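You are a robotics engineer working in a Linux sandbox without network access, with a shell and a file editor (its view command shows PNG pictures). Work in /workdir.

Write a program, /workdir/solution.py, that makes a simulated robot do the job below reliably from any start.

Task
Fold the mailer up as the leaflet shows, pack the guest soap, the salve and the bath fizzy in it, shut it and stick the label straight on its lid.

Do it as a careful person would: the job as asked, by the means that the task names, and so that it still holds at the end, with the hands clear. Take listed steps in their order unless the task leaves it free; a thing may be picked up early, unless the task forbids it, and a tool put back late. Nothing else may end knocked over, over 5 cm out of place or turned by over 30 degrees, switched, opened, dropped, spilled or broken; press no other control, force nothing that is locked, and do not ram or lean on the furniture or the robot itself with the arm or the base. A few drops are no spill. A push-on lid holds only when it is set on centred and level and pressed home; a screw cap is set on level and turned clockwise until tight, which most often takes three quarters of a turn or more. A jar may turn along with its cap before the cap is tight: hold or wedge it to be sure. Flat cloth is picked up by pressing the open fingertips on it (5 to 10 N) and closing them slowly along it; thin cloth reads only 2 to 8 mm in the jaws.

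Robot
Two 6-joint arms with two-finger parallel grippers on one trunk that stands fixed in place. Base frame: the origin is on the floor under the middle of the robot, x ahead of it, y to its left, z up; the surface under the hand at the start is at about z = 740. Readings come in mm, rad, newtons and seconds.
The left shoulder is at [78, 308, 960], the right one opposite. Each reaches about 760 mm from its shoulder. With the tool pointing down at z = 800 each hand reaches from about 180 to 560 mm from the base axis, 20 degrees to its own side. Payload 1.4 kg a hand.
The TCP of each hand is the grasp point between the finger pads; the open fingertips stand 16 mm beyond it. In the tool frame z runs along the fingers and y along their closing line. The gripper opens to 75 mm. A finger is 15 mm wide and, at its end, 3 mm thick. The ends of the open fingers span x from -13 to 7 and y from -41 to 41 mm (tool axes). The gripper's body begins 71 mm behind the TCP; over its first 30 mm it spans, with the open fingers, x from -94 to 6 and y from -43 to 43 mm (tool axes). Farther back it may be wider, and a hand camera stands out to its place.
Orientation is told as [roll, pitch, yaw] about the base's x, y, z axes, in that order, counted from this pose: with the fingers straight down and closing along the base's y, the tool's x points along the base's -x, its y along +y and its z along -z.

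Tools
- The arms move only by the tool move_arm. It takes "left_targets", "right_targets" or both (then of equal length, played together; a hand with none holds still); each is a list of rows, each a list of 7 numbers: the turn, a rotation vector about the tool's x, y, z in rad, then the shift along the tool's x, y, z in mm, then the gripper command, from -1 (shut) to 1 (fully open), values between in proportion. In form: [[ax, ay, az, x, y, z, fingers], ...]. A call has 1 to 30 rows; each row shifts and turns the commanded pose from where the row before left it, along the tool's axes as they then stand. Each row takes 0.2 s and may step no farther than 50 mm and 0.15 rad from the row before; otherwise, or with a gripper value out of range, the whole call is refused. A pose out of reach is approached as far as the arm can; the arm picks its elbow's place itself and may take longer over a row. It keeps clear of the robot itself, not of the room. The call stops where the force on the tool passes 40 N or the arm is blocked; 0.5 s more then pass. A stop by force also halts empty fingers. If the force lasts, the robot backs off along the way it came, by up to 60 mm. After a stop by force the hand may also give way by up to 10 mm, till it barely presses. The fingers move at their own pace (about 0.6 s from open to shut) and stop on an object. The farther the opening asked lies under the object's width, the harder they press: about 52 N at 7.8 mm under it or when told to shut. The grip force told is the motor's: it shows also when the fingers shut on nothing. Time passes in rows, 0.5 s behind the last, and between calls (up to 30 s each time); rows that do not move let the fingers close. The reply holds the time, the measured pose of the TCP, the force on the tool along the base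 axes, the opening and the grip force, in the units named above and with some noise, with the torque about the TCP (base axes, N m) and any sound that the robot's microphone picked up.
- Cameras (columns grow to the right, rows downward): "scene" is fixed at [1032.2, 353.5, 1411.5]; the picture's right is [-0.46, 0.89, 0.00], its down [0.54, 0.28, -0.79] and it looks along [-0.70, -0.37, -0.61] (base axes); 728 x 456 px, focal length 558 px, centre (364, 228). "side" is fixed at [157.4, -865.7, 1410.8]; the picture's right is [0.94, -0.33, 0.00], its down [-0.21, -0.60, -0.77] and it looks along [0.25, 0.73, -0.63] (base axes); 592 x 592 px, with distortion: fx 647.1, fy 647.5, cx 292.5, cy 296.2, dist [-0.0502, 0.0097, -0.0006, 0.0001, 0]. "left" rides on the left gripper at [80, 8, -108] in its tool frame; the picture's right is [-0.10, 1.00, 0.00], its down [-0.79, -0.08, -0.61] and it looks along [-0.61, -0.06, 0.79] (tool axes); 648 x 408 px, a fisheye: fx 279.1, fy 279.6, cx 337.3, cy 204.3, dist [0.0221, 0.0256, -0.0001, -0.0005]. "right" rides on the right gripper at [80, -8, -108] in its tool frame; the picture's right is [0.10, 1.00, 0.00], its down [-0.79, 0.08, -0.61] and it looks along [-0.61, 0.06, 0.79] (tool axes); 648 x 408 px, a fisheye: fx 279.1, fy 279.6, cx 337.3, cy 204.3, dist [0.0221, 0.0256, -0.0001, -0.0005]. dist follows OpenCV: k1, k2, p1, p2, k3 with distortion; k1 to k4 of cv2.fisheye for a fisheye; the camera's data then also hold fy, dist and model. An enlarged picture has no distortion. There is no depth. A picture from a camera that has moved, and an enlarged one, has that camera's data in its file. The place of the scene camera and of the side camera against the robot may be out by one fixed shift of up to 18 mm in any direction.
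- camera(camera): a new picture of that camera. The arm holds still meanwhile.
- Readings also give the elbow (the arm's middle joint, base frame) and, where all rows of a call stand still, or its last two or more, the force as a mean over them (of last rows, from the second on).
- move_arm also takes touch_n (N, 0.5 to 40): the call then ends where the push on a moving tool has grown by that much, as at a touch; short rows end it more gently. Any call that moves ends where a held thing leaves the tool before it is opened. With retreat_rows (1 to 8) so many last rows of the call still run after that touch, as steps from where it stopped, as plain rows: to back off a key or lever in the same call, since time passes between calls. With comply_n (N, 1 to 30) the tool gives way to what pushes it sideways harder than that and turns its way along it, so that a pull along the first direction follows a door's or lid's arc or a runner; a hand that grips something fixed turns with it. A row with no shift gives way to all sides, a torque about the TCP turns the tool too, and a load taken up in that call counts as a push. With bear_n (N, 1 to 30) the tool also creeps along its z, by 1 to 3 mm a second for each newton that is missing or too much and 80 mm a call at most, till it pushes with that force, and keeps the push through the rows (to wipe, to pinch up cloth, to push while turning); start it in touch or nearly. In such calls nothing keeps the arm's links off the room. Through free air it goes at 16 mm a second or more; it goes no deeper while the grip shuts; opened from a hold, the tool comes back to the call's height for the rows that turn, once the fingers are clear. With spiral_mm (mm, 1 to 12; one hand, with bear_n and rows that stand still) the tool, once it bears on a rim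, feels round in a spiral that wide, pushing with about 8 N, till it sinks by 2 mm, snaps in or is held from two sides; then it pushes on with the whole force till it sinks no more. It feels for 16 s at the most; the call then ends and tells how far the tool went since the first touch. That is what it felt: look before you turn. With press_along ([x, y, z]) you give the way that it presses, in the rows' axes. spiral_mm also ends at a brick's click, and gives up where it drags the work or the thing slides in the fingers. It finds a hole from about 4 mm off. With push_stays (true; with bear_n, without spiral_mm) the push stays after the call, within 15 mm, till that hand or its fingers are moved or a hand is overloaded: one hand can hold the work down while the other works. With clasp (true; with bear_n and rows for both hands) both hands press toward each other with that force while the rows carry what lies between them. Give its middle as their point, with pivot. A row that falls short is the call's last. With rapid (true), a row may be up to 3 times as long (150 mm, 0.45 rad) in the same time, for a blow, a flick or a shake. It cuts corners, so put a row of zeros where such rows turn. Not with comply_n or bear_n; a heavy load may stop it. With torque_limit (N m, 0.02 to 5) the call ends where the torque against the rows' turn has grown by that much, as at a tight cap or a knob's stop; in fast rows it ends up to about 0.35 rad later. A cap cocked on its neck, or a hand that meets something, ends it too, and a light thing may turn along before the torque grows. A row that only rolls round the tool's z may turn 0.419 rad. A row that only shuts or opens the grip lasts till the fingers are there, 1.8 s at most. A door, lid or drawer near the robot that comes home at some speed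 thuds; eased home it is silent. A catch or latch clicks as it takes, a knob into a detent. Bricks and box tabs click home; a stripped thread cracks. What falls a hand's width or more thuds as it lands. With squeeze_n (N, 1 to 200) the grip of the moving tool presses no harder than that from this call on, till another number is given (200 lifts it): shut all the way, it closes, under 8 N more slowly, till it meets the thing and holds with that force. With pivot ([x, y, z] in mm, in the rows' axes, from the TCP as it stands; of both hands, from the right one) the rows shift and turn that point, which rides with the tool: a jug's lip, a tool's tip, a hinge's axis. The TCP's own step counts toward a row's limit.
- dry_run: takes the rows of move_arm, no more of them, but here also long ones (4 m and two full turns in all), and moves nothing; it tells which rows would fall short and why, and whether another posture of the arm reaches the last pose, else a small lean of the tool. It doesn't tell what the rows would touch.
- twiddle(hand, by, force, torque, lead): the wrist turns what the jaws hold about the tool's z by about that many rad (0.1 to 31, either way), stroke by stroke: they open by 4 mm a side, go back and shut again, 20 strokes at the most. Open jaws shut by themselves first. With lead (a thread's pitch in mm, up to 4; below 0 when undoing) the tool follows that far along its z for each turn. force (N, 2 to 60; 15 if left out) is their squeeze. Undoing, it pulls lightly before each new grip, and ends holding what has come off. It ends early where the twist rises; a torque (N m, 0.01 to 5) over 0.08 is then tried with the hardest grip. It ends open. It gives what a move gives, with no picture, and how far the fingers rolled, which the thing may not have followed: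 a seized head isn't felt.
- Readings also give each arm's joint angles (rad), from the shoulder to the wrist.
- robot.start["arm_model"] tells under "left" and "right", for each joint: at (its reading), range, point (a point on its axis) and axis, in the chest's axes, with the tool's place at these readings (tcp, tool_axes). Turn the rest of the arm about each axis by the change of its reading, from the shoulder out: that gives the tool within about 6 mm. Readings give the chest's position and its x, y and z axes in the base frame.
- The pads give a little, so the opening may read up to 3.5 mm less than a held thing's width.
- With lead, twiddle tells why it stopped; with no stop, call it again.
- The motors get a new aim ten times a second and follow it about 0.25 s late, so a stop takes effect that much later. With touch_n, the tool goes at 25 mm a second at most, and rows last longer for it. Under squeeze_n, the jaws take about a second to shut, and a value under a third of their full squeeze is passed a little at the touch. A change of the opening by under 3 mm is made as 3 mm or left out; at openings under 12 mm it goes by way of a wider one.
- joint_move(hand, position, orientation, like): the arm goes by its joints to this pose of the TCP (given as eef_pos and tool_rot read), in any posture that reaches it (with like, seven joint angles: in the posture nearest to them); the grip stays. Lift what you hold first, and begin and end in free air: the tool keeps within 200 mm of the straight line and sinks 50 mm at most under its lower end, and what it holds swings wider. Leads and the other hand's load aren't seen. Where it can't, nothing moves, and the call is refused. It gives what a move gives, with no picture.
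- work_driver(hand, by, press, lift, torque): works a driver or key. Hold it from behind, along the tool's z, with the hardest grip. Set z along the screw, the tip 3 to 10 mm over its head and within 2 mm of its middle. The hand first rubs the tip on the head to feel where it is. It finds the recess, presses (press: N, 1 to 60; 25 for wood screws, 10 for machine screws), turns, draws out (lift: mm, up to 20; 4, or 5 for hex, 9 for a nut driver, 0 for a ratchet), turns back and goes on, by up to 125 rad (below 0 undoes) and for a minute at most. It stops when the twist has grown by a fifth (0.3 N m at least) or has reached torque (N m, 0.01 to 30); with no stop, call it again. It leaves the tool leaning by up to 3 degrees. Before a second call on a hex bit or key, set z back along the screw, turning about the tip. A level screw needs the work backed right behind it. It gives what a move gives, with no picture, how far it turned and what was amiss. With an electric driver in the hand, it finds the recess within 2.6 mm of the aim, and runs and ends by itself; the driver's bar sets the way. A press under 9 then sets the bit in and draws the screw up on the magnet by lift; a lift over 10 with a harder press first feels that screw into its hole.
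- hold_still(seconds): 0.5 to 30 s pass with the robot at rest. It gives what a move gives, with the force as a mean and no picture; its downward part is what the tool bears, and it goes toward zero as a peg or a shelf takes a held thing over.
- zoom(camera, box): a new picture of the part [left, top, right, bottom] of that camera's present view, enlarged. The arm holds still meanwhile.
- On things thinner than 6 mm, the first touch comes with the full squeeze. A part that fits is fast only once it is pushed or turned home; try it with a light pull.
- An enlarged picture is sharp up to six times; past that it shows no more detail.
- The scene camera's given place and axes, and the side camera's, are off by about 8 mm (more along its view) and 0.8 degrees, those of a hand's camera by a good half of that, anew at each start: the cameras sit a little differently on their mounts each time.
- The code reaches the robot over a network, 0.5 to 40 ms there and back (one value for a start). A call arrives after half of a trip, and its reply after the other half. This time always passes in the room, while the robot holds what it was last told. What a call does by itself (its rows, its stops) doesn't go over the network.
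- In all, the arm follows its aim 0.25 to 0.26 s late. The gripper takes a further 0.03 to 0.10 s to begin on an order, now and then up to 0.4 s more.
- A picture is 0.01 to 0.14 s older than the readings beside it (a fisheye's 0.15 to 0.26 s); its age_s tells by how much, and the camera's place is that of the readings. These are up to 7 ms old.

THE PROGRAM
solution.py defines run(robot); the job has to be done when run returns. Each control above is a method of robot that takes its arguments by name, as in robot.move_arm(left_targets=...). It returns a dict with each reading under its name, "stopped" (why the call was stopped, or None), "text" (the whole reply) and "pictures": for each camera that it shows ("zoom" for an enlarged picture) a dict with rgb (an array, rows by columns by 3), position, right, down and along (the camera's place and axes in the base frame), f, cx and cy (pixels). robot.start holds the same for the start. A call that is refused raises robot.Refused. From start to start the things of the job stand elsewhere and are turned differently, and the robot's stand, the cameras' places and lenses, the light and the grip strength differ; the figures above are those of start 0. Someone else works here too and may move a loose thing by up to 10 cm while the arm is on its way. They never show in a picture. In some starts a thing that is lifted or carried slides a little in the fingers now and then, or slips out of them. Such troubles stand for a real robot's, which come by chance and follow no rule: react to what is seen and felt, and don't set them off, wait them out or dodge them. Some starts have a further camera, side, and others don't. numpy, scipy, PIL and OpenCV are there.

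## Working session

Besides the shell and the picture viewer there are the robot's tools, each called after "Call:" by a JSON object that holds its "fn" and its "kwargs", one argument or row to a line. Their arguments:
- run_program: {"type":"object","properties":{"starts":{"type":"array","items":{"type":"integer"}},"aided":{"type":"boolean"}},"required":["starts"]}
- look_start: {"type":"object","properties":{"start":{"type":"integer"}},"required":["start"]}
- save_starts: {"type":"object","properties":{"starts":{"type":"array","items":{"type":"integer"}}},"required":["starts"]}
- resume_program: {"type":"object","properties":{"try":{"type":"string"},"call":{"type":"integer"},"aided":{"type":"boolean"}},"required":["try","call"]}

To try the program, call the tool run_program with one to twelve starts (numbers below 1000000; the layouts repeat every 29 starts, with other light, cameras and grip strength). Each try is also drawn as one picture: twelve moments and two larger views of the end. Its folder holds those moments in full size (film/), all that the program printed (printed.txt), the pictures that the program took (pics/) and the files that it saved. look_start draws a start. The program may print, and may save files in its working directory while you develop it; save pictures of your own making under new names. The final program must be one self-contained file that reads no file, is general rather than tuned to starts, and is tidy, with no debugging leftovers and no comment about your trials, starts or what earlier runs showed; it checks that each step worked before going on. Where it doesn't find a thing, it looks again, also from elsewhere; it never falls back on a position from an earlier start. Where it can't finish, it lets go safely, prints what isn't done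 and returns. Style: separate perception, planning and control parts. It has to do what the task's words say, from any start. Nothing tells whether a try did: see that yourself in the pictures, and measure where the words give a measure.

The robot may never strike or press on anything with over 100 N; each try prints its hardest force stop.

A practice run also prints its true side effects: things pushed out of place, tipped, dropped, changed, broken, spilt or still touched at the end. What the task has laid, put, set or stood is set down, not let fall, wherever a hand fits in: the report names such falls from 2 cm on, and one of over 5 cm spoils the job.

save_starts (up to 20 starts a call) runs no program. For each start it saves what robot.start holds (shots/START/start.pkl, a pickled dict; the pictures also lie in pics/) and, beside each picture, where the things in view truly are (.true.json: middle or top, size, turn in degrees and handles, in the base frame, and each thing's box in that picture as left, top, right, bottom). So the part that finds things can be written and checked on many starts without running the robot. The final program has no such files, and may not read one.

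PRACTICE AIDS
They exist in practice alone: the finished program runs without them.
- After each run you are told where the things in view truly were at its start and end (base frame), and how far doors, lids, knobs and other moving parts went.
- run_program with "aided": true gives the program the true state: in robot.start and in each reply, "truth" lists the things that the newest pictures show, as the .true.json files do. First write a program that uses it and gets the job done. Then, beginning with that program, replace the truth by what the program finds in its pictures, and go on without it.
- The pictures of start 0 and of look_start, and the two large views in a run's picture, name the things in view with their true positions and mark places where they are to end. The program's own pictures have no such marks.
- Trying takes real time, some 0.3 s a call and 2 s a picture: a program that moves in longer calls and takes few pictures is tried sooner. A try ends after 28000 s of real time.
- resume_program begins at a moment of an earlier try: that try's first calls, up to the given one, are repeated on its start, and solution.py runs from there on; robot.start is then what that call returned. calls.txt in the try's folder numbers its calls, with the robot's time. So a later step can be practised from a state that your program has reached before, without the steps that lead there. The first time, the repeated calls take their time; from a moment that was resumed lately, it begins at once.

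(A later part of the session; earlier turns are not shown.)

```bash
cd /workdir && cat src/40_plan.py src/42_room.py src/45_folds.py
```

```text
# ======================================================================================
# Planning
# ======================================================================================

OVERFOLD = 136.0    # card that is held this far over springs back to nearly square
SETTING_TIME = 5.0  # s for which a crease is held bent
DRAG_EXCESS = 1.3   # fingertips creep on the card that they drag
THRUST = 12.0       # N against a cut edge, so that friction can lift it
FORK = 40.0         # opening of a hand that has one finger under a panel and one over it


def grip(position, heading=-90.0, lean=(0.0, 0.0)):
    """A fingertip pose.

    With the fingers straight down, `heading` is the direction (degrees from X) in which the
    camera stands out; the hand is then leant over its tips by `lean` degrees towards X and Y.
    """
    upright = np.array([[cosd(heading), sind(heading), 0], [sind(heading), -cosd(heading), 0],
                        [0, 0, -1]]).T
    return pose(position, rotation(np.radians([-lean[1], lean[0], 0])) @ upright)


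def rest_pose(hand):
    return grip((290, -SIDE[hand] * 310, TABLE_Z + 220), 180)


def swing(hand, start, end):
    """Poses on a straight line whose turn follows the joints, so that none runs into its end."""
    first, last = joint_angles(hand, start), joint_angles(hand, end)
    count = max(1, int(np.ceil(np.abs(last - first).max() / 0.37)))
    return [pose(blend(start, end, share)[:3, 3],
                 as_right(hand, arm_chain(first + share * (last - first))[0])[:3, :3])
            for share in np.arange(1, count) / count] + [end]


def survey_poses(hand, blank):
    """Varied poses from which a hand's camera sees most of the flat blank."""
    side = SIDE[hand]
    x, y, _ = apply(blank, (0, 30, 0))
    frame = on_table(np.clip(x, 320, 420), y, -90)
    wishes = [(0, 30, 150, 0, (0, 0)), (60, 20, 105, 0, (40, 0)), (90, -10, 105, 60, (35, -10)),
              (0, -10, 115, 110, (10, 10)), (-40, 10, 105, 50, (-15, 0)), (0, 40, 110, 10, (0, -25)),
              (90, 30, 105, -50, (15, -10)), (60, 0, 110, -30, (20, 20)), (-30, 10, 105, 20, (30, 10))]
    poses = []
    for aside, ahead, up, turn, lean in wishes:
        for back in range(0, 200, 20):
            wish = frame @ grip((side * (aside + back), ahead - 0.6 * back, up), -90 + side * turn,
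                                (side * lean[0], lean[1]))
            if joint_margin(hand, wish) > 0.2:
                poses.append(wish)
                break
    return poses


def box_distance(points, centre, half):
    beyond = np.abs(points - centre) - half
    return np.linalg.norm(np.maximum(beyond, 0), axis=-1) + np.minimum(beyond.max(-1), 0)


class Room:
    """What stands around the mailer, each thing as a frame on the table."""

    HAND_BALLS = np.array([(91, -8, -131, 21), (45, -8, -135, 8), (-45, 0, -58, 14), (-39, 0, -135, 30),
                           (-39, 0, -185, 34), *((x, y, -92, 14) for x in (-79, 1) for y in (-33, 33))])

    def __init__(self, feeder, tray, leaflet, edge):
        self.feeder, self.tray, self.leaflet, self.edge = feeder, tray, leaflet, edge

    def clearance(self, points):
        """Distance from the feeder, the tray with its goods, the leaflet and the robot's trunk."""
        return np.min([box_distance(apply(inverse(self.feeder), points), 0, (60, 60, 76)),
                       box_distance(apply(inverse(self.feeder), points), (0, -60, 75), (30, 25, 1)),
                       box_distance(apply(inverse(self.tray), points), 0, (85, 110, 30)),
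                       apply(inverse(self.leaflet), points) @ (0, -cosd(20), sind(20)),
                       box_distance(points, (0, 0, 821), (157, 440, 33))], 0)

    def margin(self, hand, tip):
        """How much room (mm) a hand has at this pose; a degree to a joint's end counts as 2 mm."""
        balls = apply(tip, self.HAND_BALLS[:, :3] * (1, SIDE[hand], 1))
        free = np.minimum(self.clearance(balls), balls[:, 2] - TABLE_Z) - self.HAND_BALLS[:, 3]
        return min(free.min(), 2 * np.degrees(joint_margin(hand, tip)))


# The strokes below are laid out in the box frame for the right hand; `for_hand` mirrors them.

class Waypoint:
    """Where a hand is to be, how far open, and with what force (N) it is to push there.

    With `finger`, the position is that of the inner face of the finger that lies in that direction.
    """

    def __init__(self, position, heading, lean=(0, 0), opening=0.0, force=(0, 0, 0), finger=None):
        self.pose = grip(position, heading, lean)
        if finger is not None:
            self.pose = self.pose @ pose((0, -np.sign(self.pose[:3, 1] @ finger) * opening / 2, 0))
        self.opening = opening
        self.force = np.array(force, float)

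    def but(self, shift=(0, 0, 0), back=0.0, **changes):
        """A copy that is shifted, drawn back along the fingers, or otherwise changed."""
        result = copy.copy(self)
        vars(result).update(changes)
        result.pose = pose(shift) @ result.pose @ pose((0, 0, -back))
        return result

    def against(self, direction, newtons=0.0):
        """A copy whose fingertips' foremost corner in that direction, not their middle, is there."""
        reach = np.abs(np.asarray(direction) @ self.pose[:3, :2]) @ (TIP_WIDTH / 2, TIP_THICKNESS)
        return self.but(-reach * np.asarray(direction), force=newtons * np.asarray(direction))


def for_hand(hand, stroke):
    if hand == "right":
        return stroke
    flip = np.diag([-1.0, 1.0, 1.0, 1.0])
    return [step.but(pose=flip @ step.pose @ MIRROR, force=flip[:3, :3] @ step.force) for step in stroke]


def pushing_panel(name, spot, angles, heading, lean, newtons=0.0):
    """Shut fingertips on the outer face of a panel, at a spot given as in the flat blank."""
    frame = panel_frames(angles)[name]
    return Waypoint(apply(frame, (*spot, 0)), heading, lean).against(frame[:3, 2], newtons)


def pin_down(spot, heading, lean, against=(0, 0)):
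    """A fingertip comes down on the flat card and keeps it from sliding."""
    touch = Waypoint((*spot, CARD), heading, lean).against(DOWN)
    return [touch.but((0, 0, 110)), touch.but((0, 0, 6)), touch.but(force=15 * DOWN),
            touch.but(force=20 * DOWN + 6 * np.array([*against, 0]))]


def drag(motion):
    """For each hand, the stroke that slides the mailer over the table by pressing on its bottom."""
    strokes = {}
    for hand, side in SIDE.items():
        touch = Waypoint((70, 0, CARD), -60, (8, -12)).against(DOWN)
        x, y, turn = place_of(motion) * (side, 1, side) * DRAG_EXCESS
        poses = [pose((share * x, share * y, 0), rotation((0, 0, np.radians(share * turn)))) @ touch.pose
                 for share in np.linspace(0, 1, 5)]
        pull = 6 * (DOWN + 0.6 * unit(poses[-1][:3, 3] - poses[0][:3, 3]))
        end = touch.but(pose=poses[-1])
        strokes[hand] = ([touch.but((0, 0, 90)), touch.but((0, 0, 6)), touch.but(force=6 * DOWN)]
                         + [touch.but(pose=p, force=pull) for p in poses]
                         + [end.but((0, 0, 6)), end.but((0, 0, 90))])
    return strokes


def lift_edge(edge, outward, heading, length, degrees):
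    """One finger presses against a flat panel's cut edge and, by friction, bends it up a little."""
    outward = np.array([*outward, 0.0])
    touch = Waypoint((*edge, 0.5), heading, 11 * outward[:2], FORK, finger=outward)
    beside = touch.but(4 * outward)
    stroke = [beside.but((0, 0, 60)), beside.but((0, 0, 5)), beside.but(force=4 * DOWN)]
    stroke += [touch.but(force=press * DOWN - thrust * outward)
               for press, thrust in ((5, 4), (5, 8), (10, 8), (11, THRUST), (7, THRUST), (3, THRUST))]
    for angle in np.linspace(0, degrees, 5):
        along = cosd(angle) * outward - sind(angle) * DOWN
        stroke.append(touch.but(length * (along - outward), force=-THRUST * along))
    slack = stroke[-1].but(force=np.zeros(3))
    return stroke + 7 * stroke[-1:] + [slack, beside.but(8 * outward - 0.7 * slack.pose[2, 3] * DOWN)]


def holding_flap(wall, flap, slant, x=107.0):
    """Fingers that pinch the right flap; at no slant they come from the side, at 90 from the top."""
    spot = np.array([x, 175, CARD / 2])
    frames = panel_frames({"back": wall, "right flap": flap})
    flat = Waypoint(spot, -90, (90, 0), force=frames["back"][:3, 2] * wall / 40)
    return flat.but(pose=frames["right flap"] @ turn_about(spot, (0, 0, 1), slant) @ flat.pose)


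def scoop_flap():
    """One finger goes in under the bent-up flap."""
    def fork(x, z, lean):
        return Waypoint((x, 175, z), -90, (lean, 0), FORK, finger=RIGHTWARD)

    return [fork(146, 20, 25), fork(143, 3, 35), fork(124, 3, 38), fork(112, 11, 40), fork(103, 16, 40)]


def plan_heave(room, box, wall):
    """The hold on the flap that carries the back wall farthest on from this angle.

    Returns its slant, the flap's angle at the start, and the wall's and the flap's at the end.
    """
    def usable(angle, flaps, slant):
        return next((flap for flap in flaps
                     if room.margin("right", box @ holding_flap(angle, flap, slant).pose) > 9), None)

    for end in np.arange(OVERFOLD, wall + 20, -4):
        for slant in range(-10, 61, 4):
            last = usable(end, range(40 if end < 90 else 8, -1, -8), slant)
            first = None if last is None else usable(wall, range(50 if wall < 15 else 15, 66, 5), slant)
            if first is not None:
                return slant, first, end, last
    raise Failure("the lid's flap is out of reach")


def fold_front_wall():
    def fork(angle, radius, lean):
        frame = panel_frames({"front": angle})["front"]
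        return Waypoint(apply(frame, (72, -56.5 - radius, 0)), 0, (0, -lean), FORK,
                        frame[:3, 2] * angle / 55, FORWARD)

    stroke = [fork(15, 72, 15), fork(2.5, 66, 18), fork(3.5, 47, 18)]
    return stroke + [fork(a, 44, np.interp(a, (60, 100), (18, 0))) for a in np.linspace(20, OVERFOLD, 9)]


def fold_ear(wall, wall_angle):
    """The stroke that pushes an ear round, and the one that leaves it."""
    name = f"right {wall} ear"
    y, first, last = {"front": (-84, (-45, 30, -5), (0, 16, 0)),
                      "back": (84, (-70, 39, 3), (-120, 49, -32))}[wall]

    def push(angle):
        heading, *lean = (np.interp(angle, (-25, OVERFOLD), ends) for ends in zip(first, last))
        return pushing_panel(name, (133, y), {wall: wall_angle + 5 * sind(angle + 30), name: angle},
                             heading, lean, max(angle, 0) / 170)

    clear = push(50).but((0, 0, 30), back=30)
    return ([push(-25).but((25, -15, 60)), *map(push, np.linspace(-25, OVERFOLD, 9))],
            [push(110), push(80), push(55), clear, clear.but((30, 0, 50))])


def inner_wall(outer, bend):
    return panel_frames({"right outer": outer, "right top": bend / 2, "right inner": bend / 2})["right inner"]


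def holding_wing(outer, bend, opening=0.0):
    """Fingers that pinch the wing's free end."""
    flat = Waypoint((200, 0, CARD / 2), -90, (90, 0), opening)
    slant = turn_about(flat.pose[:3, 3], DOWN, outer / 3.5)
    return flat.but(pose=inner_wall(outer, bend) @ slant @ flat.pose, force=-RIGHTWARD * outer / 50)


def scoop_wing():
    """One finger goes in under the wing's bent-up end."""
    def fork(x, z, lean):
        return Waypoint((x, 0, z), -90, (lean, 0), FORK, finger=RIGHTWARD)

    return [fork(228, 22, 14), fork(226, 3, 20), fork(209, 3, 28), fork(197, 16, 36),
            holding_wing(12, 42, 14), holding_wing(12, 42)]


def raise_wing():
    return [holding_wing(outer, bend) for outer, bend in np.linspace((12, 42), (92, 8), 7)]


def leave_wing():
    slack = holding_wing(56, 18).but(force=np.zeros(3))
    return [holding_wing(74, 14), slack, slack.but(opening=20), slack.but(back=32, opening=20)]


def roll_wing():
    """The inner finger pushes the wing up and over; both then squeeze it into a double wall."""
    def lead(outer, bend, lean, opening, reach=34):
        return Waypoint(apply(inner_wall(outer, bend), (162 + reach, -18, 0)), -90, (lean, -21), opening,
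                        finger=-RIGHTWARD)

    return [lead(35, 15, 20, 0, 75), lead(35, 15, 25, 0), lead(53, 22, 25, 30), lead(72, 45, 25, 55),
            lead(82, 70, 28, 58), lead(82, 100, 28, 58), lead(84, 108, 26, 48),
            lead(89, 120, 20, 40), lead(90, 140, 12, 31), lead(90, 160, 4, 20, 37), lead(90, 175, 0, 11, 40),
            lead(90, 180, 0, 0, 40).but((4, 0, 0))]
```

```bash
cd /workdir && cat src/50_control.py src/60_job.py exp/dev.py
```

```text
# ======================================================================================
# Control
# ======================================================================================

def read_tip(reply, hand):
    """A hand's fingertip pose as its motors tell it."""
    roll, pitch, yaw = reply[f"{hand}_tool_rot"]
    axes = (rotation((0, 0, yaw)) @ rotation((0, pitch, 0)) @ rotation((roll, 0, 0))
            @ np.diag([-1.0, 1.0, -1.0]))
    return pose(reply[f"{hand}_eef_pos"], axes) @ pose(TIP_FROM_TCP)


class Rig:
    """Moves the hands to true poses and takes pictures whose cameras stand at true poses."""

    ROW_SECONDS, ROWS_PER_CALL = 0.2, 30

    def __init__(self, robot):
        self.robot = robot
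        self.readings = {k: v for k, v in robot.start.items() if k != "pictures"}
        self.lenses = {name: View(picture) for name, picture in robot.start["pictures"].items()}
        self.fixed = {name: np.eye(4) for name in self.lenses if name not in HANDS}
        self.command = {hand: self.read(hand) for hand in HANDS}
        self.opening = {hand: FULL_GAP for hand in HANDS}
        self.models = {hand: ArmModel(hand, inverse(self.read(hand)) @ self.lenses[hand].pose)
                       for hand in HANDS}

    def read(self, hand):
        return read_tip(self.readings, hand)

    def tip(self, hand):
        return self.models[hand].true_pose(self.read(hand))

    def aim(self, hand):
        return self.models[hand].true_pose(self.command[hand])

    def gap(self, hand):
        return self.readings[f"{hand}_finger_gap"]

    def force(self, hand):
        return np.array(self.readings[f"{hand}_contact_force"])

    def note(self, reply):
        self.readings.update({k: v for k, v in reply.items() if k != "pictures"})
        return reply["stopped"]

    def camera_pose(self, camera):
        if camera in HANDS:
            return self.models[camera].camera_on(self.tip(camera))
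        return self.fixed[camera] @ self.lenses[camera].pose

    def look(self, camera, points=None):
        """A new picture; with points, an enlarged one that just holds them."""
        lens = self.lenses[camera]
        told = self.read(camera) @ self.models[camera].mount if camera in HANDS else lens.pose
        true = self.camera_pose(camera)
        if points is None:
            view = View(self.robot.camera(camera=camera)["pictures"][camera])
        else:
            pixels = lens.pixels(apply(lens.pose @ inverse(true), points))
            low = np.clip(pixels.min(0), 0, lens.size - 24)
            high = np.clip(pixels.max(0), low + 24, lens.size)
            box = [int(v) for v in (*low, *high)]
            view = View(self.robot.zoom(camera=camera, box=box)["pictures"]["zoom"])
        view.pose = true @ inverse(told) @ view.pose
        return view

    def wait(self, seconds=0.5):
        self.note(self.robot.hold_still(seconds=seconds))

    def move(self, paths, speed=150.0, **options):
        """Play a list of (true pose, opening) for one hand or both; returns why it stopped."""
        aims = subdivide({hand: [(self.aim(hand), self.opening[hand])] + path for hand, path in paths.items()},
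                         speed * self.ROW_SECONDS, 0.13)
        aims = subdivide({hand: [(self.command[hand], self.opening[hand])]
                          + [(within_reach(hand, self.models[hand].read_pose(tip)), opening)
                             for tip, opening in rows] for hand, rows in aims.items()}, 46, 0.145)
        for first in range(0, len(next(iter(aims.values()))), self.ROWS_PER_CALL):
            stopped = self.play({hand: rows[first:first + self.ROWS_PER_CALL]
                                 for hand, rows in aims.items()}, **options)
            if stopped:
                return stopped
        return None

    def jump(self, hand, tip):
        """Go by the joints to a pose in free air, after which the commanded pose is known for sure."""
        read = self.models[hand].read_pose(tip)
        axes = read[:3, :3] @ np.diag([-1.0, 1.0, -1.0])
        turns = np.arctan2(axes[2, 1], axes[2, 2]), -np.arcsin(axes[2, 0]), np.arctan2(axes[1, 0], axes[0, 0])
        self.note(self.robot.joint_move(hand=hand, position=apply(read, -TIP_FROM_TCP).tolist(),
                                        orientation=[float(turn) for turn in turns]))
        self.command[hand] = read

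    def play(self, aims, **options):
        """One call of move_arm through these (read pose, opening) rows."""
        trails, targets = {}, {}
        for hand, rows in aims.items():
            trails[hand] = [self.command[hand]] + [aim for aim, _ in rows]
            tcps = [tip @ pose(-TIP_FROM_TCP) for tip in trails[hand]]
            steps = [inverse(a) @ b for a, b in zip(tcps, tcps[1:])]
            targets[f"{hand}_targets"] = [
                [*rotation_vector(step[:3, :3]).tolist(), *step[:3, 3].tolist(),
                 float(np.clip(2 * opening / FULL_GAP - 1, -1, 1))]
                for step, (_, opening) in zip(steps, rows)]
        stopped = self.note(self.robot.move_arm(**targets, **options))
        for hand, rows in aims.items():
            self.command[hand], self.opening[hand] = rows[-1]
            if stopped:
                self.command[hand], row = nearest_on(trails[hand], self.read(hand))
                self.opening[hand] = rows[row][1]
                if "now the measured one" in stopped:
                    self.command[hand] = self.read(hand)
            if f"{hand} hand out of reach" in self.readings["text"]:
                self.command[hand], stopped = self.read(hand), stopped or "out of reach"
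        return stopped


def subdivide(paths, *longest):
    """Rows that lead along paths of (pose, opening) in step, none longer than these mm and rad."""
    rows = {hand: [] for hand in paths}
    for index in range(1, max(map(len, paths.values()))):
        legs = {hand: (path + index * path[-1:])[index - 1:index + 1] for hand, path in paths.items()}
        spans = np.array([separation(start[0], end[0]) for start, end in legs.values()])
        count = max(1, int(np.ceil((spans / longest).max())))
        for hand, ((start, was), (end, opening)) in legs.items():
            rows[hand] += [(blend(start, end, share), was + share * (opening - was))
                           for share in np.arange(1, count + 1) / count]
    return rows


def nearest_on(trail, reached):
    """The pose on a trail of poses that lies nearest to the reached one, and its row."""
    shares = np.linspace(0, 1, 21)
    candidates = [(blend(a, b, share), row)
                  for row, (a, b) in enumerate(zip(trail, trail[1:])) for share in shares]
    return min(candidates, key=lambda c: np.hypot(*np.multiply(separation(c[0], reached), (1, 100))))


# ======================================================================================
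# The job
# ======================================================================================

class Job:
    def __init__(self, robot):
        self.rig = Rig(robot)
        self.box = None
        self.angles = {}
        self.last = {}

    def travel(self, goals, opening=0.0):
        rig = self.rig
        paths = {hand: [(p, opening) for p in swing(hand, rig.aim(hand), goal)]
                 for hand, goal in goals.items()}
        return rig.move(paths, 200)

    def path(self, hand, stroke):
        return [(pushing(hand, self.box @ step.pose, self.box[:3, :3] @ step.force), step.opening)
                for step in for_hand(hand, stroke)]

    def go(self, hand, stroke, speed=50, **options):
        self.last[hand] = stroke[-1]
        return self.rig.move({hand: self.path(hand, stroke)}, speed, **options)

    def do(self, hand, stroke, speed=50, **options):
        """Travel to a stroke's start, and play it."""
        self.travel({hand: self.path(hand, stroke[:1])[0][0]}, stroke[0].opening)
        return self.go(hand, stroke, speed, **options)

    def withdraw(self, hand, *shifts):
        self.go(hand, [self.last[hand].but(shift, force=np.zeros(3)) for shift in shifts], 120)

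    def rest(self, *hands):
        self.travel({hand: rest_pose(hand) for hand in hands or HANDS})

    @contextlib.contextmanager
    def pinned(self, hand, *where):
        self.do(hand, pin_down(*where), 80)
        yield
        self.withdraw(hand, (0, 0, 6), (0, 0, 110))

    def shift_box(self, goal, tolerance=6):
        for _ in range(6):
            strokes = drag(inverse(self.box) @ goal)
            if max(separation(stroke[1].pose, stroke[-2].pose)[0] for stroke in strokes.values()) < tolerance:
                break
            paths = {hand: self.path(hand, strokes[hand]) for hand in HANDS}
            self.travel({hand: paths[hand][0][0] for hand in HANDS})
            self.rig.move({hand: paths[hand][1:2] for hand in HANDS}, 100)
            self.rig.move({hand: paths[hand][2:-2] for hand in HANDS}, 30)
            self.rig.move({hand: paths[hand][-2:] for hand in HANDS}, 120)
            self.observe()
        self.rest()

    def heave(self):
        self.observe("back", "right flap")
        wall = self.angles["back"]
        slant, first, end, last = plan_heave(self.room, self.box, wall)

        def slack(angle, flap, opening=0.0, x=107):
            return holding_flap(angle, flap, slant, x).but(opening=opening, force=np.zeros(3))

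        if wall > 15:
            self.do("right", [slack(wall, first, 60, 160), slack(wall, first, 60)])
        self.go("right", [slack(wall, first, 14), slack(wall, first)])
        self.go("right", [holding_flap(*angles, slant) for angles in np.linspace((wall, first), (end, last), 8)])
        self.rig.wait(SETTING_TIME)
        self.mark("heave", "back")
        sprung = (0.57 * end, min(last, 25) if last > 10 else 5)
        self.go("right", [slack(*angles) for angles in np.linspace((end, last), sprung, 5)], 80)
        return [slack(*sprung, FORK), slack(*sprung, FORK, 160)]

    def carry_box(self, hand, goal):
        self.box = goal
        self.go(hand, [self.last[hand]])

    def bend_back_wall(self, goal):
        with self.pinned("left", (45, 172), -8, (30, -20)):
            self.do("right", lift_edge((135, 176), (1, 0), -90, 48, 40))
            self.mark("lift", "right flap")
        with self.pinned("left", (10, -20), 0, (25, -8)):
            self.do("right", scoop_flap())
            leave = self.heave()
        self.carry_box("right", goal)
        self.go("right", leave, 80)
        self.rest()

    def fold_back_wall(self):
        with self.pinned("left", (50, -85), 6, (18, -27)):
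            self.go("right", self.heave(), 80)
        self.rest()

    def fold_front_wall(self):
        with self.pinned("left", (20, 20), -15, (42, -9)):
            self.do("right", lift_edge((35, -114.3), (0, -1), 0, 57.8, 35))
            self.mark("lift", "front")
        with self.pinned("left", (70, 18), 10, (43, -2)):
            self.do("right", fold_front_wall())
            self.rig.wait(SETTING_TIME)
            self.mark("front", "front")
            self.withdraw("right", (0, -25, 16), (0, -55, 16), (0, -55, 60))
            self.rest("right")

    def fold_ears(self, hand):
        with self.pinned(OTHER[hand], (140, 0), -10, (25, -5)):
            for wall in ("back", "front"):
                self.observe(wall)
                push, leave = fold_ear(wall, self.angles[wall])
                self.do(hand, push)
                self.rig.wait(SETTING_TIME)
                self.mark("ear", f"{hand} {wall} ear")
                self.go(hand, leave, 80)
        self.rest()

    def fold_side(self, hand):
        with self.pinned(OTHER[hand], (37, 4), 0, (31, -4)):
            self.do(hand, lift_edge((218.5, 0), (1, 0), -90, 80, 30))
            self.mark("lift", f"{hand} inner")
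            self.do(hand, scoop_wing() + raise_wing())
            self.rig.wait(SETTING_TIME)
            self.mark("raised", f"{hand} inner")
            self.go(hand, leave_wing(), 80)
            self.mark("left", f"{hand} inner")
            self.do(hand, roll_wing())
            self.mark("rolled", f"{hand} inner")
            self.go(hand, [self.last[hand].but(opening=30)] * 2)
            self.withdraw(hand, (0, -30, 90))
            self.mark("done", f"{hand} inner")
        self.rest()

    def survey(self):
        rig = self.rig
        self.travel({hand: rest_pose(hand) for hand in HANDS})
        blank, score = find_blank([rig.look(camera) for camera in rig.lenses])
        sightings = []
        for hand in HANDS:
            for goal in survey_poses(hand, blank):
                self.travel({hand: goal})
                rig.wait()
                seen = locate_camera(rig.look(hand), blank)
                if seen is not None:
                    sightings.append((hand, rig.read(hand), seen))
            self.travel({hand: rest_pose(hand)})
        self.box, error = calibrate(rig.models, sightings, blank)
        self.sightings = sightings
        print("survey", round(score, 2), len(sightings), round(error, 2), place_of(self.box).round(1))
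        corners = apply(self.box, [(x, y, 0) for x in (-230, 230) for y in (-130, 280)])
        for camera in rig.fixed:
            view = rig.look(camera, corners)
            seen = locate_camera(view, self.box)
            if seen is not None:
                rig.fixed[camera] = self.box @ seen @ inverse(view.pose)


import pickle, base64, zlib
np.set_printoptions(suppress=True, linewidth=170, precision=1)
SHORT={'front wall':'front','back wall':'back','lid':'lid'}
def tname(n):
    n=n.replace('mailer ','')
    return SHORT.get(n,n.replace('wall top','top').replace(' wall','').replace('lid wing','flap').replace('lid ','').replace('tuck flap','tuck'))
def abbr(n): return ''.join(w[0] for w in n.split()) if ' ' in n else n
class Counter:
    def __init__(s,robot,n=0): s._r=robot; s.n=n; s.start=robot.start; s.Refused=robot.Refused; s.truth=robot.start.get('truth',[]); s.log=open('log.txt','w')
    def __getattr__(s,k):
        f=getattr(s._r,k)
        def g(**kw):
            r=f(**kw); s.n+=1
            if 'truth' in r: s.truth=r['truth']
            extra=[l for l in r['text'].split('\n') if not l.startswith(('left_','right_','clock','chest','left joints','right joints','taken','stops so far','hardest press')) and 'times;' not in l]
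            if extra and k!='dry_run': say('   [%d]'%s.n,' | '.join(extra)[:220])
            return r
        return g
LOG=[]
def say(*a):
    LOG.append(' '.join(str(x) for x in a)); open('log.txt','w').write('\n'.join(LOG)+'\n')
print=say
def tangles(job): return {tname(t['name']):t['now'] for t in job.rig.robot.truth if 'now' in t}
def tbox(job):
    for t in job.rig.robot.truth:
        if t['name']=='mailer': return np.array([*t['centre'],t['yaw'],t['tilt']])
def status(job,tag,hands=HANDS):
    r=job.rig
    say(tag,*[f"{h[0].upper()}{apply(inverse(job.box),r.tip(h)[:3,3])} F{(r.force(h)@job.box[:3,:3]).round(0)} g{r.gap(h)}" for h in hands],'|',' '.join(f'{abbr(k)}={v:.0f}' for k,v in tangles(job).items() if abs(v)>0.5),'| box',tbox(job))
NP=[0]
def peek(job,tag,at=(0,0,30),rad=150,cams=None):
    ims=[]
    for c in cams or job.rig.fixed:
        v=job.rig.look(c,None if c in HANDS else apply(job.box,np.array(at)+rad*np.r_[np.eye(3),-np.eye(3)]*[1,1,.6]))
        ims.append(cv2.resize(v.rgb,(int(v.size[0]*400/v.size[1]),400),interpolation=cv2.INTER_AREA))
    NP[0]+=1; cv2.imwrite(f'p{NP[0]:02d}_{tag}.png',np.hstack(ims)[:,:,::-1].astype(np.uint8))
def checkpoint(job,name):
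    job.rig.wait(); r=job.rig
    lens={k:{**v.__dict__,'rgb':None} for k,v in r.lenses.items()}
    st=dict(n=r.robot.n,rig={k:v for k,v in r.__dict__.items() if k not in('robot','lenses','models')},lens=lens,models={h:m.__dict__ for h,m in r.models.items()},job={k:v for k,v in job.__dict__.items() if k!='rig'})
    pickle.dump(st,open(f'ck_{name}.pkl','wb')); say('CHECKPOINT',name,'call',r.robot.n)
def make(cls,d): o=cls.__new__(cls); o.__dict__.update(d); return o
def begin(robot):
    if not STATE: return Job(Counter(robot))
    st=pickle.loads(zlib.decompress(base64.b64decode(STATE)))
    rig=make(Rig,st['rig']); rig.robot=Counter(robot,st['n']); rig.lenses={k:make(View,v) for k,v in st['lens'].items()}; rig.models={k:make(ArmModel,v) for k,v in st['models'].items()}
    job=make(Job,st['job']); job.rig=rig; return job
def fing(p,gap,toward):
    """pose such that the inner face of the finger on the `toward` side is at p's position"""
    s=np.sign(p[:3,1]@np.array(toward,float)); return p@pose((0,-s*gap/2,0))
def mv(job,speed=60,L=None,R=None,**kw):
    paths={}
    for h,pp in(('left',L),('right',R)):
        if pp is None: continue
        if not isinstance(pp,list): pp=[pp]
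        g=job.rig.opening[h]; out=[]
        for p in pp:
            if isinstance(p,tuple): p,g=p
            m=joint_margin(h,job.box@p)
            if m<0.03: say('  !! margin',h,round(m,2),joint_angles(h,job.box@p).round(2).tolist())
            out.append((job.box@p,g))
        paths[h]=out
    return job.rig.move(paths,speed,**kw)
def tr(job,L=None,R=None,g=0):
    return job.travel({h:job.box@p for h,p in(('left',L),('right',R)) if p is not None},g)
def refind(job):
    ps=[]
    for h in HANDS:
        v=job.rig.look(h); s=locate_camera(v,job.box)
        if s is not None: b=v.pose@inverse(s); ps.append(place_of(b)); say(' refind',h,place_of(b),round(b[2,3],1))
    job.box=on_table(*np.mean(ps,0))
REC=[]
_play=Rig.play
def play(self,aims,**o):
    r=_play(self,aims,**o)
    for h in aims: REC.append((h,self.command[h],self.read(h),self.force(h),np.array(self.readings[h+'_ft_torque']),r))
    pickle.dump(REC,open('rec.pkl','wb')); return r
Rig.play=play

def push(job,h,p,F): return inverse(job.box)@pushing(h,job.box@p,job.box[:3,:3]@np.array(F,float))
def anchor(job,h):
    r=job.rig; r.wait(); d=r.read(h)[:3,3]-r.command[h][:3,3]; z=r.command[h][:3,2]; r.command[h]=r.command[h].copy(); r.command[h][:3,3]+=z*(d@z); return round(float(d@z),1)
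def tsee(job,name,cam='side'):
    c=apply(job.box,[*PANELS[name].outline.mean(0),10]); job.rig.look(cam,c+60*np.r_[np.eye(3),-np.eye(3)]); return tangles(job).get(name)
def edge_lift(job,h,name,pt,out,angs,force,lean,G,heading,side=0,speed=30,log=True):
    out=np.array([*out,0.]); lat=np.cross([0,0,1],out)
    def F(a,f,ex=0,z=0.5):
        fr=panel_frames(a)[name]; p=apply(fr,[*pt,0.5])+ex*out+[0,0,z-0.5]
        return push(job,h,fing(grip(p,heading,(out*lean+lat*side)[:2]),G,out),-f*fr[:3,:3]@out)
    k='R' if h=='right' else 'L'
    tr(job,**{k:F({},0,5,50)},g=G); mv(job,80,**{k:F({},0,5,7)}); mv(job,25,**{k:F({},0,5,-0.7)})
    mv(job,25,**{k:[F({},2,0,-0.7),F({},force,0,0)]}); status(job,name+' push',[h])
    for a in angs:
        mv(job,speed,**{k:[F(b,force) for b in a]})
        if log: status(job,str(a[-1].values())[12:-1],[h])
    mv(job,100,**{k:[F(angs[-1][-1],0),F(angs[-1][-1],0,20,8)]}); status(job,'free',[h]); job.rig.wait(5); status(job,'wait',[])
    mv(job,100,**{k:F(angs[-1][-1],0,20,70)})
def dry(job,h,poses):
    r=job.rig; t=[p@pose(-TIP_FROM_TCP) for p in [r.command[h]]+poses]
    rows=[[*rotation_vector(s[:3,:3]).tolist(),*s[:3,3].tolist(),-1.] for s in(inverse(a)@b for a,b in zip(t,t[1:]))]
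    return r.robot.dry_run(**{h+'_targets':rows})
def close(job,tag,cam,at,rad=15):
    v=job.rig.look(cam,apply(job.box,np.array(at)+rad*np.r_[np.eye(3),-np.eye(3)])); NP[0]+=1; cv2.imwrite(f'p{NP[0]:02d}_{tag}.png',v.rgb[:,:,::-1].astype(np.uint8))

def truth_of(job,*names):
    fr=panel_frames(job.angles)
    for n in names:
        for cam,rad in(('side',15),('scene',15),('side',40),('scene',40)):
          if n not in tangles(job) and cam in job.rig.fixed:
            c=apply(job.box@fr[n],[*PANELS[n].outline.mean(0),0]); job.rig.look(cam,c+rad*np.r_[np.eye(3),-np.eye(3)])
        job.angles.update(tangles(job))
def true_observe(job,*names):
    truth_of(job,*names)
    if tbox(job) is None: job.rig.look('scene')
    b=tbox(job); job.box=on_table(b[0]+BOXOFF[0],b[1]+BOXOFF[1],b[3]); say('observe',b)
BOXOFF=[0,-1]; PEEK=set()
def mark(job,tag,*names):
    truth_of(job,*names); job.angles.update(tangles(job)); status(job,f'{tag} t{job.rig.readings["clock"]:.0f} #{job.rig.robot.n}')
    if tag in PEEK or 'all' in PEEK: peek(job,tag,(0,20,60),190,list(job.rig.fixed)[-1:])
Job.mark=mark
import io
class Pk(pickle.Pickler):
    def persistent_id(s,o): return o.__name__ if isinstance(o,type) and globals().get(o.__name__) is o else None
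class Up(pickle.Unpickler):
    def persistent_load(s,n): return globals()[n]
def checkpoint(job,name):
    job.rig.wait(); r=job.rig; rb=r.robot; r.robot=None
    for v in r.lenses.values(): v.rgb=None
    f=io.BytesIO(); Pk(f).dump(job); r.robot=rb
    pickle.dump(dict(n=rb.n,blob=f.getvalue()),open(f'ck_{name}.pkl','wb')); say('CHECKPOINT',name,'call',rb.n)
_begin=begin
def begin(robot):
    st=pickle.loads(zlib.decompress(base64.b64decode(STATE))) if STATE else {}
    if 'blob' not in st: return _begin(robot)
    job=Up(io.BytesIO(st['blob'])).load(); job.rig.robot=Counter(robot,st['n']); return job
def est(job,h):
    rig=job.rig; q=joint_angles(h,rig.read(h)); t,P,D=arm_chain(q); tau=(joint_angles(h,rig.command[h])-q)*JOINT_STIFFNESS
    W=1/(np.radians([.2,.25,.2,.35,.25,.4])*JOINT_STIFFNESS)
    return ((np.linalg.lstsq(np.cross(D,t[:3,3]-P)/1000*W[:,None],tau*W,rcond=None)[0]*(1,SIDE[h],1))@job.box[:3,:3]).round()
def tipat(job,h): return apply(inverse(job.box),job.rig.tip(h)[:3,3])
```

```bash
cd /workdir && cat src/30_view.py; cat exp/e21.py exp/e22.py exp/e23.py; cat build.py last.sh; cat des.py
```

```text
# ======================================================================================
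# Perception
# ======================================================================================

class View:
    """A picture with its lens, and its camera's pose (x right, y down, z along the view)."""

    def __init__(self, picture):
        self.rgb = np.asarray(picture["rgb"], np.float32)
        self.size = np.array(self.rgb.shape[1::-1])
        self.focal = np.array([picture["f"], picture.get("fy") or picture["f"]])
        self.centre = np.array([picture["cx"], picture["cy"]]) - 0.5
        self.model = picture.get("model")
        self.dist = np.array(picture.get("dist", ()), float)
        u, _, vt = np.linalg.svd(np.array([picture[k] for k in ("right", "down", "along")]).T)
        self.pose = pose(picture["position"], u @ vt)

    def fisheye_gain(self, angle):
        return 1 + sum(k * angle ** (2 * n + 2) for n, k in enumerate(self.dist))

    def pixels(self, points):
        local = apply(inverse(self.pose), points)
        if self.model == "fisheye":
            radius = np.linalg.norm(local[..., :2], axis=-1, keepdims=True) + 1e-9
            angle = np.arctan2(radius, local[..., 2:])
            flat = local[..., :2] / radius * angle * self.fisheye_gain(np.minimum(angle, 1.5))
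        else:
            flat = local[..., :2] / np.maximum(local[..., 2:], 1.0)
            if self.dist.any():
                k1, k2, p1, p2, k3 = self.dist
                r2 = np.minimum((flat ** 2).sum(-1, keepdims=True), 1.5)
                flat = (flat * (1 + k1 * r2 + k2 * r2 ** 2 + k3 * r2 ** 3
                                + 2 * (flat @ (p2, p1))[..., None]) + r2 * (p2, p1))
        return self.centre + self.focal * flat

    def local_rays(self, pixels):
        flat = (np.asarray(pixels, float).reshape(-1, 2) - self.centre) / self.focal
        if self.model == "fisheye":
            radius = np.linalg.norm(flat, axis=1, keepdims=True) + 1e-9
            angle = radius
            for _ in range(12):
                angle = radius / self.fisheye_gain(angle)
            return np.c_[flat / radius * np.sin(angle), np.cos(angle)]
        if self.dist.any():
            flat = cv2.undistortPoints(flat[:, None], np.eye(3), self.dist)[:, 0]
        return unit(np.c_[flat, np.ones(len(flat))])

    def on_level(self, pixels, z):
        """Where the rays through these pixels meet the level plane at height z."""
        rays = self.local_rays(pixels) @ self.pose[:3, :3].T
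        return self.pose[:3, 3] + rays * ((z - self.pose[2, 3]) / np.minimum(rays[:, 2:], -0.02))

    def shows(self, pixels, border=3):
        inside = ((pixels >= border) & (pixels < self.size - border)).all(-1)
        if self.model == "fisheye":
            inside &= np.linalg.norm((pixels - self.centre) / self.focal, axis=-1) < 1.13
        return inside


def sample(image, pixels):
    """Interpolated values of an image at a two-dimensional array of pixels."""
    pixels = np.asarray(pixels, np.float32)
    return cv2.remap(image, pixels[..., 0], pixels[..., 1], cv2.INTER_LINEAR)


def is_teal(rgb):
    red, green, blue = np.moveaxis(rgb, -1, 0)
    return (green > 1.2 * red) & (blue > 1.12 * red) & (green - red > 9) & (blue > 0.8 * green)


def is_wood(rgb):
    red, green, blue = np.moveaxis(rgb, -1, 0)
    return (red > 1.25 * blue) & (red > 1.03 * green) & (green > 1.05 * blue) & (red > 45)


class Outline:
    """Signed distance from the edge of the flat blank, in the box frame."""

    ORIGIN, SCALE = np.array([-330, -220]), 4

    def __init__(self):
        mask = np.zeros((620 * self.SCALE, 660 * self.SCALE), np.uint8)
        shapes = [(panel.outline, 1) for panel in PANELS.values()] + [(slot, 0) for slot in SLOTS]
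        for shape, value in shapes:
            corners = np.round((shape - self.ORIGIN) * self.SCALE * 16).astype(np.int32)
            cv2.fillPoly(mask, [corners], value, shift=4)
        inside, outside = (cv2.distanceTransform(m, cv2.DIST_L2, 0) for m in (mask, 1 - mask))
        self.field = cv2.GaussianBlur(np.where(mask, 1 - inside, outside), (0, 0), 1) / self.SCALE

    def distance(self, points):
        cells = (points[..., :2] - self.ORIGIN) * self.SCALE
        return ndimage.map_coordinates(self.field, [cells[..., 1], cells[..., 0]], order=1,
                                       mode="nearest", output=float)


OUTLINE = Outline()


def table_grid(step, z=TABLE_Z):
    x, y = np.meshgrid(np.arange(0, 900, step), np.arange(-750, 750, step), indexing="ij")
    return np.stack([x, y, np.full(x.shape, z)], -1).astype(float)


def find_blank(views):
    """The flat blank's frame, roughly, and the share of it that was seen to be teal."""
    step, half = 5, 60
    grid = table_grid(step)
    votes = np.zeros(grid.shape[:2], np.float32)
    for view in views:
        pixels = view.pixels(grid)
        colours = sample(cv2.GaussianBlur(view.rgb, (0, 0), 1), pixels)
        votes += view.shows(pixels) * (1.0 * is_teal(colours) - is_wood(colours))
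    votes = np.pad(np.clip(votes, -1, 1), half)
    offsets = step * np.stack(np.mgrid[-half:half + 1, -half:half + 1], -1)
    best = (-np.inf, None)
    for yaw in range(-180, 180, 3):
        distance = OUTLINE.distance(offsets @ on_table(0, 0, yaw)[:2, :2])
        template = ((distance < 0) - 0.5 * ((distance > 0) & (distance < 20))).astype(np.float32)
        scores = cv2.matchTemplate(votes, template, cv2.TM_CCORR) / np.abs(template).sum()
        cell = np.unravel_index(scores.argmax(), scores.shape)
        if scores[cell] > best[0]:
            best = (scores[cell], on_table(*grid[cell][:2], yaw))
    return best[1], best[0]


def teal_borders(view):
    """Subpixel points where teal card ends against the wooden table."""
    image = cv2.GaussianBlur(view.rgb, (0, 0), 0.6)
    teal = is_teal(image).astype(np.uint8)
    contours = [c[:, 0] for c in cv2.findContours(teal, cv2.RETR_LIST, cv2.CHAIN_APPROX_NONE)[0]
                if len(c) > 30]
    if not contours:
        return np.zeros((0, 2))
    points = np.vstack(contours)
    slope = np.stack(np.gradient(cv2.GaussianBlur(teal.astype(np.float32), (0, 0), 1.5))[::-1], -1)
    normals = -unit(slope[points[:, 1], points[:, 0]])
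    steps = np.arange(-4, 9.01, 0.5)
    colours = sample(image, points[:, None] + steps[:, None] * normals[:, None])
    beyond = colours[:, -4:].mean(1)
    cool = colours[..., 1:].sum(-1) - colours[..., 0] * (beyond[:, 1:].sum(-1) / (beyond[:, 0] + 1e-3))[:, None]
    cool /= np.maximum(cool[:, :3].mean(1, keepdims=True), 1.0)
    rows, cross = np.arange(len(points)), np.argmax(cool < 0.5, 1)
    before, after = cool[rows, cross - 1], cool[rows, cross]
    shift = steps[cross - 1] + 0.5 * (before - 0.5) / np.maximum(before - after, 1e-6)
    return (points + shift[:, None] * normals)[is_wood(beyond) & (cross > 3) & (cross < 14)]


def locate_camera(view, blank):
    """The camera's pose in the frame of the flat blank, or None if the outline does not fit."""
    borders = teal_borders(view)
    if len(borders) < 200:
        return None
    rays, guess = view.local_rays(borders), inverse(blank) @ view.pose
    reach = np.linalg.norm(guess[:3, 3])

    def moved(x):
        return pose(guess[:3, 3] + x[:3], rotation(x[3:] / reach) @ guess[:3, :3])

    def misfit(x, stiffness):
        camera = moved(x)
        directions = rays @ camera[:3, :3].T
        ranges = (CARD - camera[2, 3]) / np.minimum(directions[:, 2], -0.05)
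        distances = OUTLINE.distance(camera[:3, 3] + directions * ranges[:, None])
        return np.r_[distances * np.median(ranges) / ranges, stiffness * x]

    x = np.zeros(6)
    for tolerance, stiffness in ((10, 1), (3, 0.3), (1, 0.03), (0.4, 0.003)):
        x = least_squares(misfit, x, loss="cauchy", f_scale=tolerance, args=(stiffness,),
                          max_nfev=30).x
    fitting = np.abs(misfit(x, 0)[:-6]) < 1.2
    return moved(x) if fitting.sum() > 200 and fitting.mean() > 0.55 else None


Job.observe=true_observe
def run(robot):
    job=begin(robot); rig=job.rig; job.observe()
    job.do('left',pin_down((20, 20), -15, (42, -9),(0,-1)),80); close(job,'b','left',(0,-80,3),15)
    def rep(tag):
        p=inverse(job.box)@rig.tip('right'); q=apply(p,(0,np.sign(p[:3,1]@FORWARD)*20,0))
        return f"{tag} {q[1:]} {est(job,'right')[1:]} {tangles(job).get('front')}"
    for dy,dz in((0,0),(0,2),(0,-2),(3,0),(-3,0),(3,2),(-3,-2),(-3,2),(0,3.5)):
        st=[w.but((0,dy,dz)) for w in lift_edge((35,-114.3),(0,-1),0,57.8,11)]
        job.do('right',st[1:9] if dy or dz else st[:9]); s=rep(f'{dy} {dz}')
        job.go('right',st[9:14]); s+=rep(' up'); job.go('right',st[-2:]); say(s,'->',tangles(job).get('front'),tbox(job),est(job,'left'))
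        w=st[1].but((0,20,0)); job.go('right',[w.but((0,-30,20)),w.but((0,0,20)),w.but((0,0,-2),force=5*DOWN),w.but((0,0,20)),w.but((0,-30,20))],100)
        b=tbox(job); job.box=on_table(b[0],b[1]-1,b[3])
Job.observe=true_observe; PEEK.update(('front','ear','raised','left','rolled','done'))
def run(robot):
    job=begin(robot); rig=job.rig; job.angles['back']=73; job.observe()
    job.fold_front_wall(); job.rest(); job.mark('front','front'); job.observe(); checkpoint(job,'walls')
    if job.angles['front']<60: return
    job.fold_ears('left'); job.fold_ears('right'); job.observe(); checkpoint(job,'ears'); job.fold_side('left'); job.observe(); checkpoint(job,'side')
Job.observe=true_observe
def run(robot):
    job=begin(robot); rig=job.rig; job.observe()
    for hd,lean in((-15,(42,-9)),(-45,(0,0)),(-90,(25,0))):
        st=pin_down((20, -20), hd,lean,30); job.do('left',st[:2],80)
        for F in(0,4,10,20,28):
            job.go('left',[st[-1].but(force=F*DOWN)])
            say(lean,F,st[-1].pose[:3,3],tipat(job,'left'),est(job,'left'),(rig.force('left')@job.box[:3,:3]).round())
            if F: close(job,f'f{F}','left',tipat(job,'left'),10)
        job.withdraw('left',(0,0,6),(0,0,30))
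import sys, glob, base64, zlib, pickle
# build.py [experiment.py [checkpoint.pkl]]
src=''.join(open(f).read() for f in sorted(glob.glob('/workdir/src/*.py')))
open('/workdir/lib.py','w').write(src)
if len(sys.argv)>1:
    st=''
    if len(sys.argv)>2:
        raw=open(sys.argv[2],'rb').read(); st=base64.b64encode(zlib.compress(raw)).decode(); print('resume at call',pickle.loads(raw)['n'])
    src+=f'\nSTATE="{st}"\n'+open('/workdir/exp/dev.py').read()+open(sys.argv[1]).read()
else: src=src.rstrip()+'\n'
compile(src,'solution.py','exec'); open('/workdir/solution.py','w').write(src)
#!/bin/bash
# last.sh [cols] [width]: print log of the newest run, montage of its peeks in tmp/m.png
cd /workdir; D=$(ls -d runs/* | tail -1); echo $D $(date +%H:%M); cat $D/log.txt | cut -c1-230; tail -5 $D/printed.txt | cut -c1-200
ls $D/p[0-9]*.png >/dev/null 2>&1 && python3 mont.py tmp/m.png ${1:-2} ${2:-800} $D/p[0-9]*.png
"""design helpers"""
from sim import *
from scipy.optimize import differential_evolution
np.set_printoptions(suppress=True, linewidth=170, precision=1)
FLIP=np.diag([-1.,1,1,1])
def mir(h,p): return p if h=='right' else FLIP@p@MIRROR
class Geo:
    joint=1
    def __init__(s,box,**kw):
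        s.s=Sim(box=box,**kw); s.B=on_table(*box); m=s.s.m; m.geom_margin[m.geom_contype>1]=.045; m.opt.enableflags=0; m.opt.disableflags|=int(mujoco.mjtDisableBit.mjDSBL_MIDPHASE); m.body_margin[m.geom_bodyid[m.geom_contype>1]]=.045
        s.nm=[m.geom(i).name.rstrip('+-') for i in range(m.ngeom)]; s.q0=s.s.d.qpos.copy()
    def set(s,poses,angles):
        d=s.s.d; d.qpos[:]=s.q0; mg=99
        for i,h in enumerate(HANDS):
            if h in poses:
                p,g=poses[h]; p=s.B@p; d.qpos[8*i:8*i+6]=joint_angles(h,p)-[0,0,0,0,np.pi/2,0]; d.qpos[8*i+6:8*i+8]=g/2000; mg=min(mg,np.degrees(joint_margin(h,p)))
        for n,a in angles.items(): d.qpos[s.s.adr[s.s.names.index(n)]]=np.radians(a)
        mujoco.mj_kinematics(s.s.m,d); return mg
    def clear(s,poses,angles,ok=()):
        mg=s.set(poses,angles); m,d=s.s.m,s.s.d; mujoco.mj_collision(m,d); best=(30,''); ini=[h[0].upper() for h in poses]
        for (a,b),x in zip(d.contact.geom,d.contact.dist*1000):
            k=sorted((s.nm[a],s.nm[b])); x-=15*(k[1][0] in 'LR')+10*(k[1]=='beam')
            if x<best[0]:
                if k[0][0] in ini and (k[1][0] in ini or k[1][0] not in 'LR') and not any(u in k[0] and v in k[1] for u,v in ok): best=(x,'/'.join(k))
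        return min(best,(mg*1.5,'joint')) if s.joint else best
def search(geos,make,bounds,ok=(),seed=0,it=25,pop=8):
    def f(x,v=False):
        r=min((*g.clear(p,a,ok),i) for p,a in make(x) for i,g in enumerate(geos))
        return r if v else -r[0]
    r=differential_evolution(f,bounds,seed=seed,maxiter=it,popsize=pop,polish=False,tol=0); w=f(r.x,True)
    print(r.x.round(0),round(w[0],1),w[1:]); return r.x
WORK=[(380,-160,-90),(380,-10,-90)]; FLAT=[(290,-190,-90),(290,-10,-90),(335,-190,-90),(335,-10,-90)]
def margins(h,st,boxes):
    m,i,b=min((joint_margin(h,on_table(*b)@w.pose),i,b) for b in boxes for i,w in enumerate(for_hand(h,st)))
    return '' if m>.12 else f'!!margin {np.degrees(m):.0f} wp{i} {b} {np.degrees(joint_angles(h,on_table(*b)@for_hand(h,st)[i].pose)).round()}'
class D(Job):
    def __init__(s,**kw): s.sim=Sim(**kw); Job.__init__(s,s.sim); s.observe(); s.views=((-90,8),(0,8)); s.at=(60,0,70); s.span=190; s.boxes=WORK; s.snapping=()
    def observe(s,*a): s.box=on_table(*place_of(s.sim.frame())); s.angles=s.sim.angles()
    def snap(s,tag): s.sim.snap(tag,s.views,s.at,s.span,250)
    def mark(s,tag,*a):
        print(s.sim.report(tag))
        if tag in s.snapping: s.snap(tag)
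    def play(s,h,st,tag='',each=False,snaps=(),**o):
        s.travel({h:s.path(h,st[:1])[0][0]},st[0].opening)
        for i,w in enumerate(st):
            s.go(h,[w],**o)
            if each and i>=each: print(' ',s.sim.report(f'{i}',h[0].upper()))
            if i in snaps or i-len(st) in snaps: s.snap(f'{tag}{i}')
        if tag: print(s.sim.report(tag),margins(h,st,s.boxes))
        return st
    def put(s,*b):
        a=s.sim.m.jnt_qposadr[s.sim.m.body('bottom').jntadr[0]]; s.sim.d.qpos[a:a+7]=[b[0]/1e3,b[1]/1e3,.74,cosd(b[2]/2),0,0,sind(b[2]/2)]; s.rig.wait(); s.observe()
def scene(box,feeder,leaf,tray=None,**kw):
    j=D(box=box,feeder=feeder,leaf=leaf,**{'k':1e-3,**kw}); j.room=Room(on_table(*feeder),on_table(*(tray or (450,box[1]+370,0))),on_table(leaf,box[1],-90),100); return j
```

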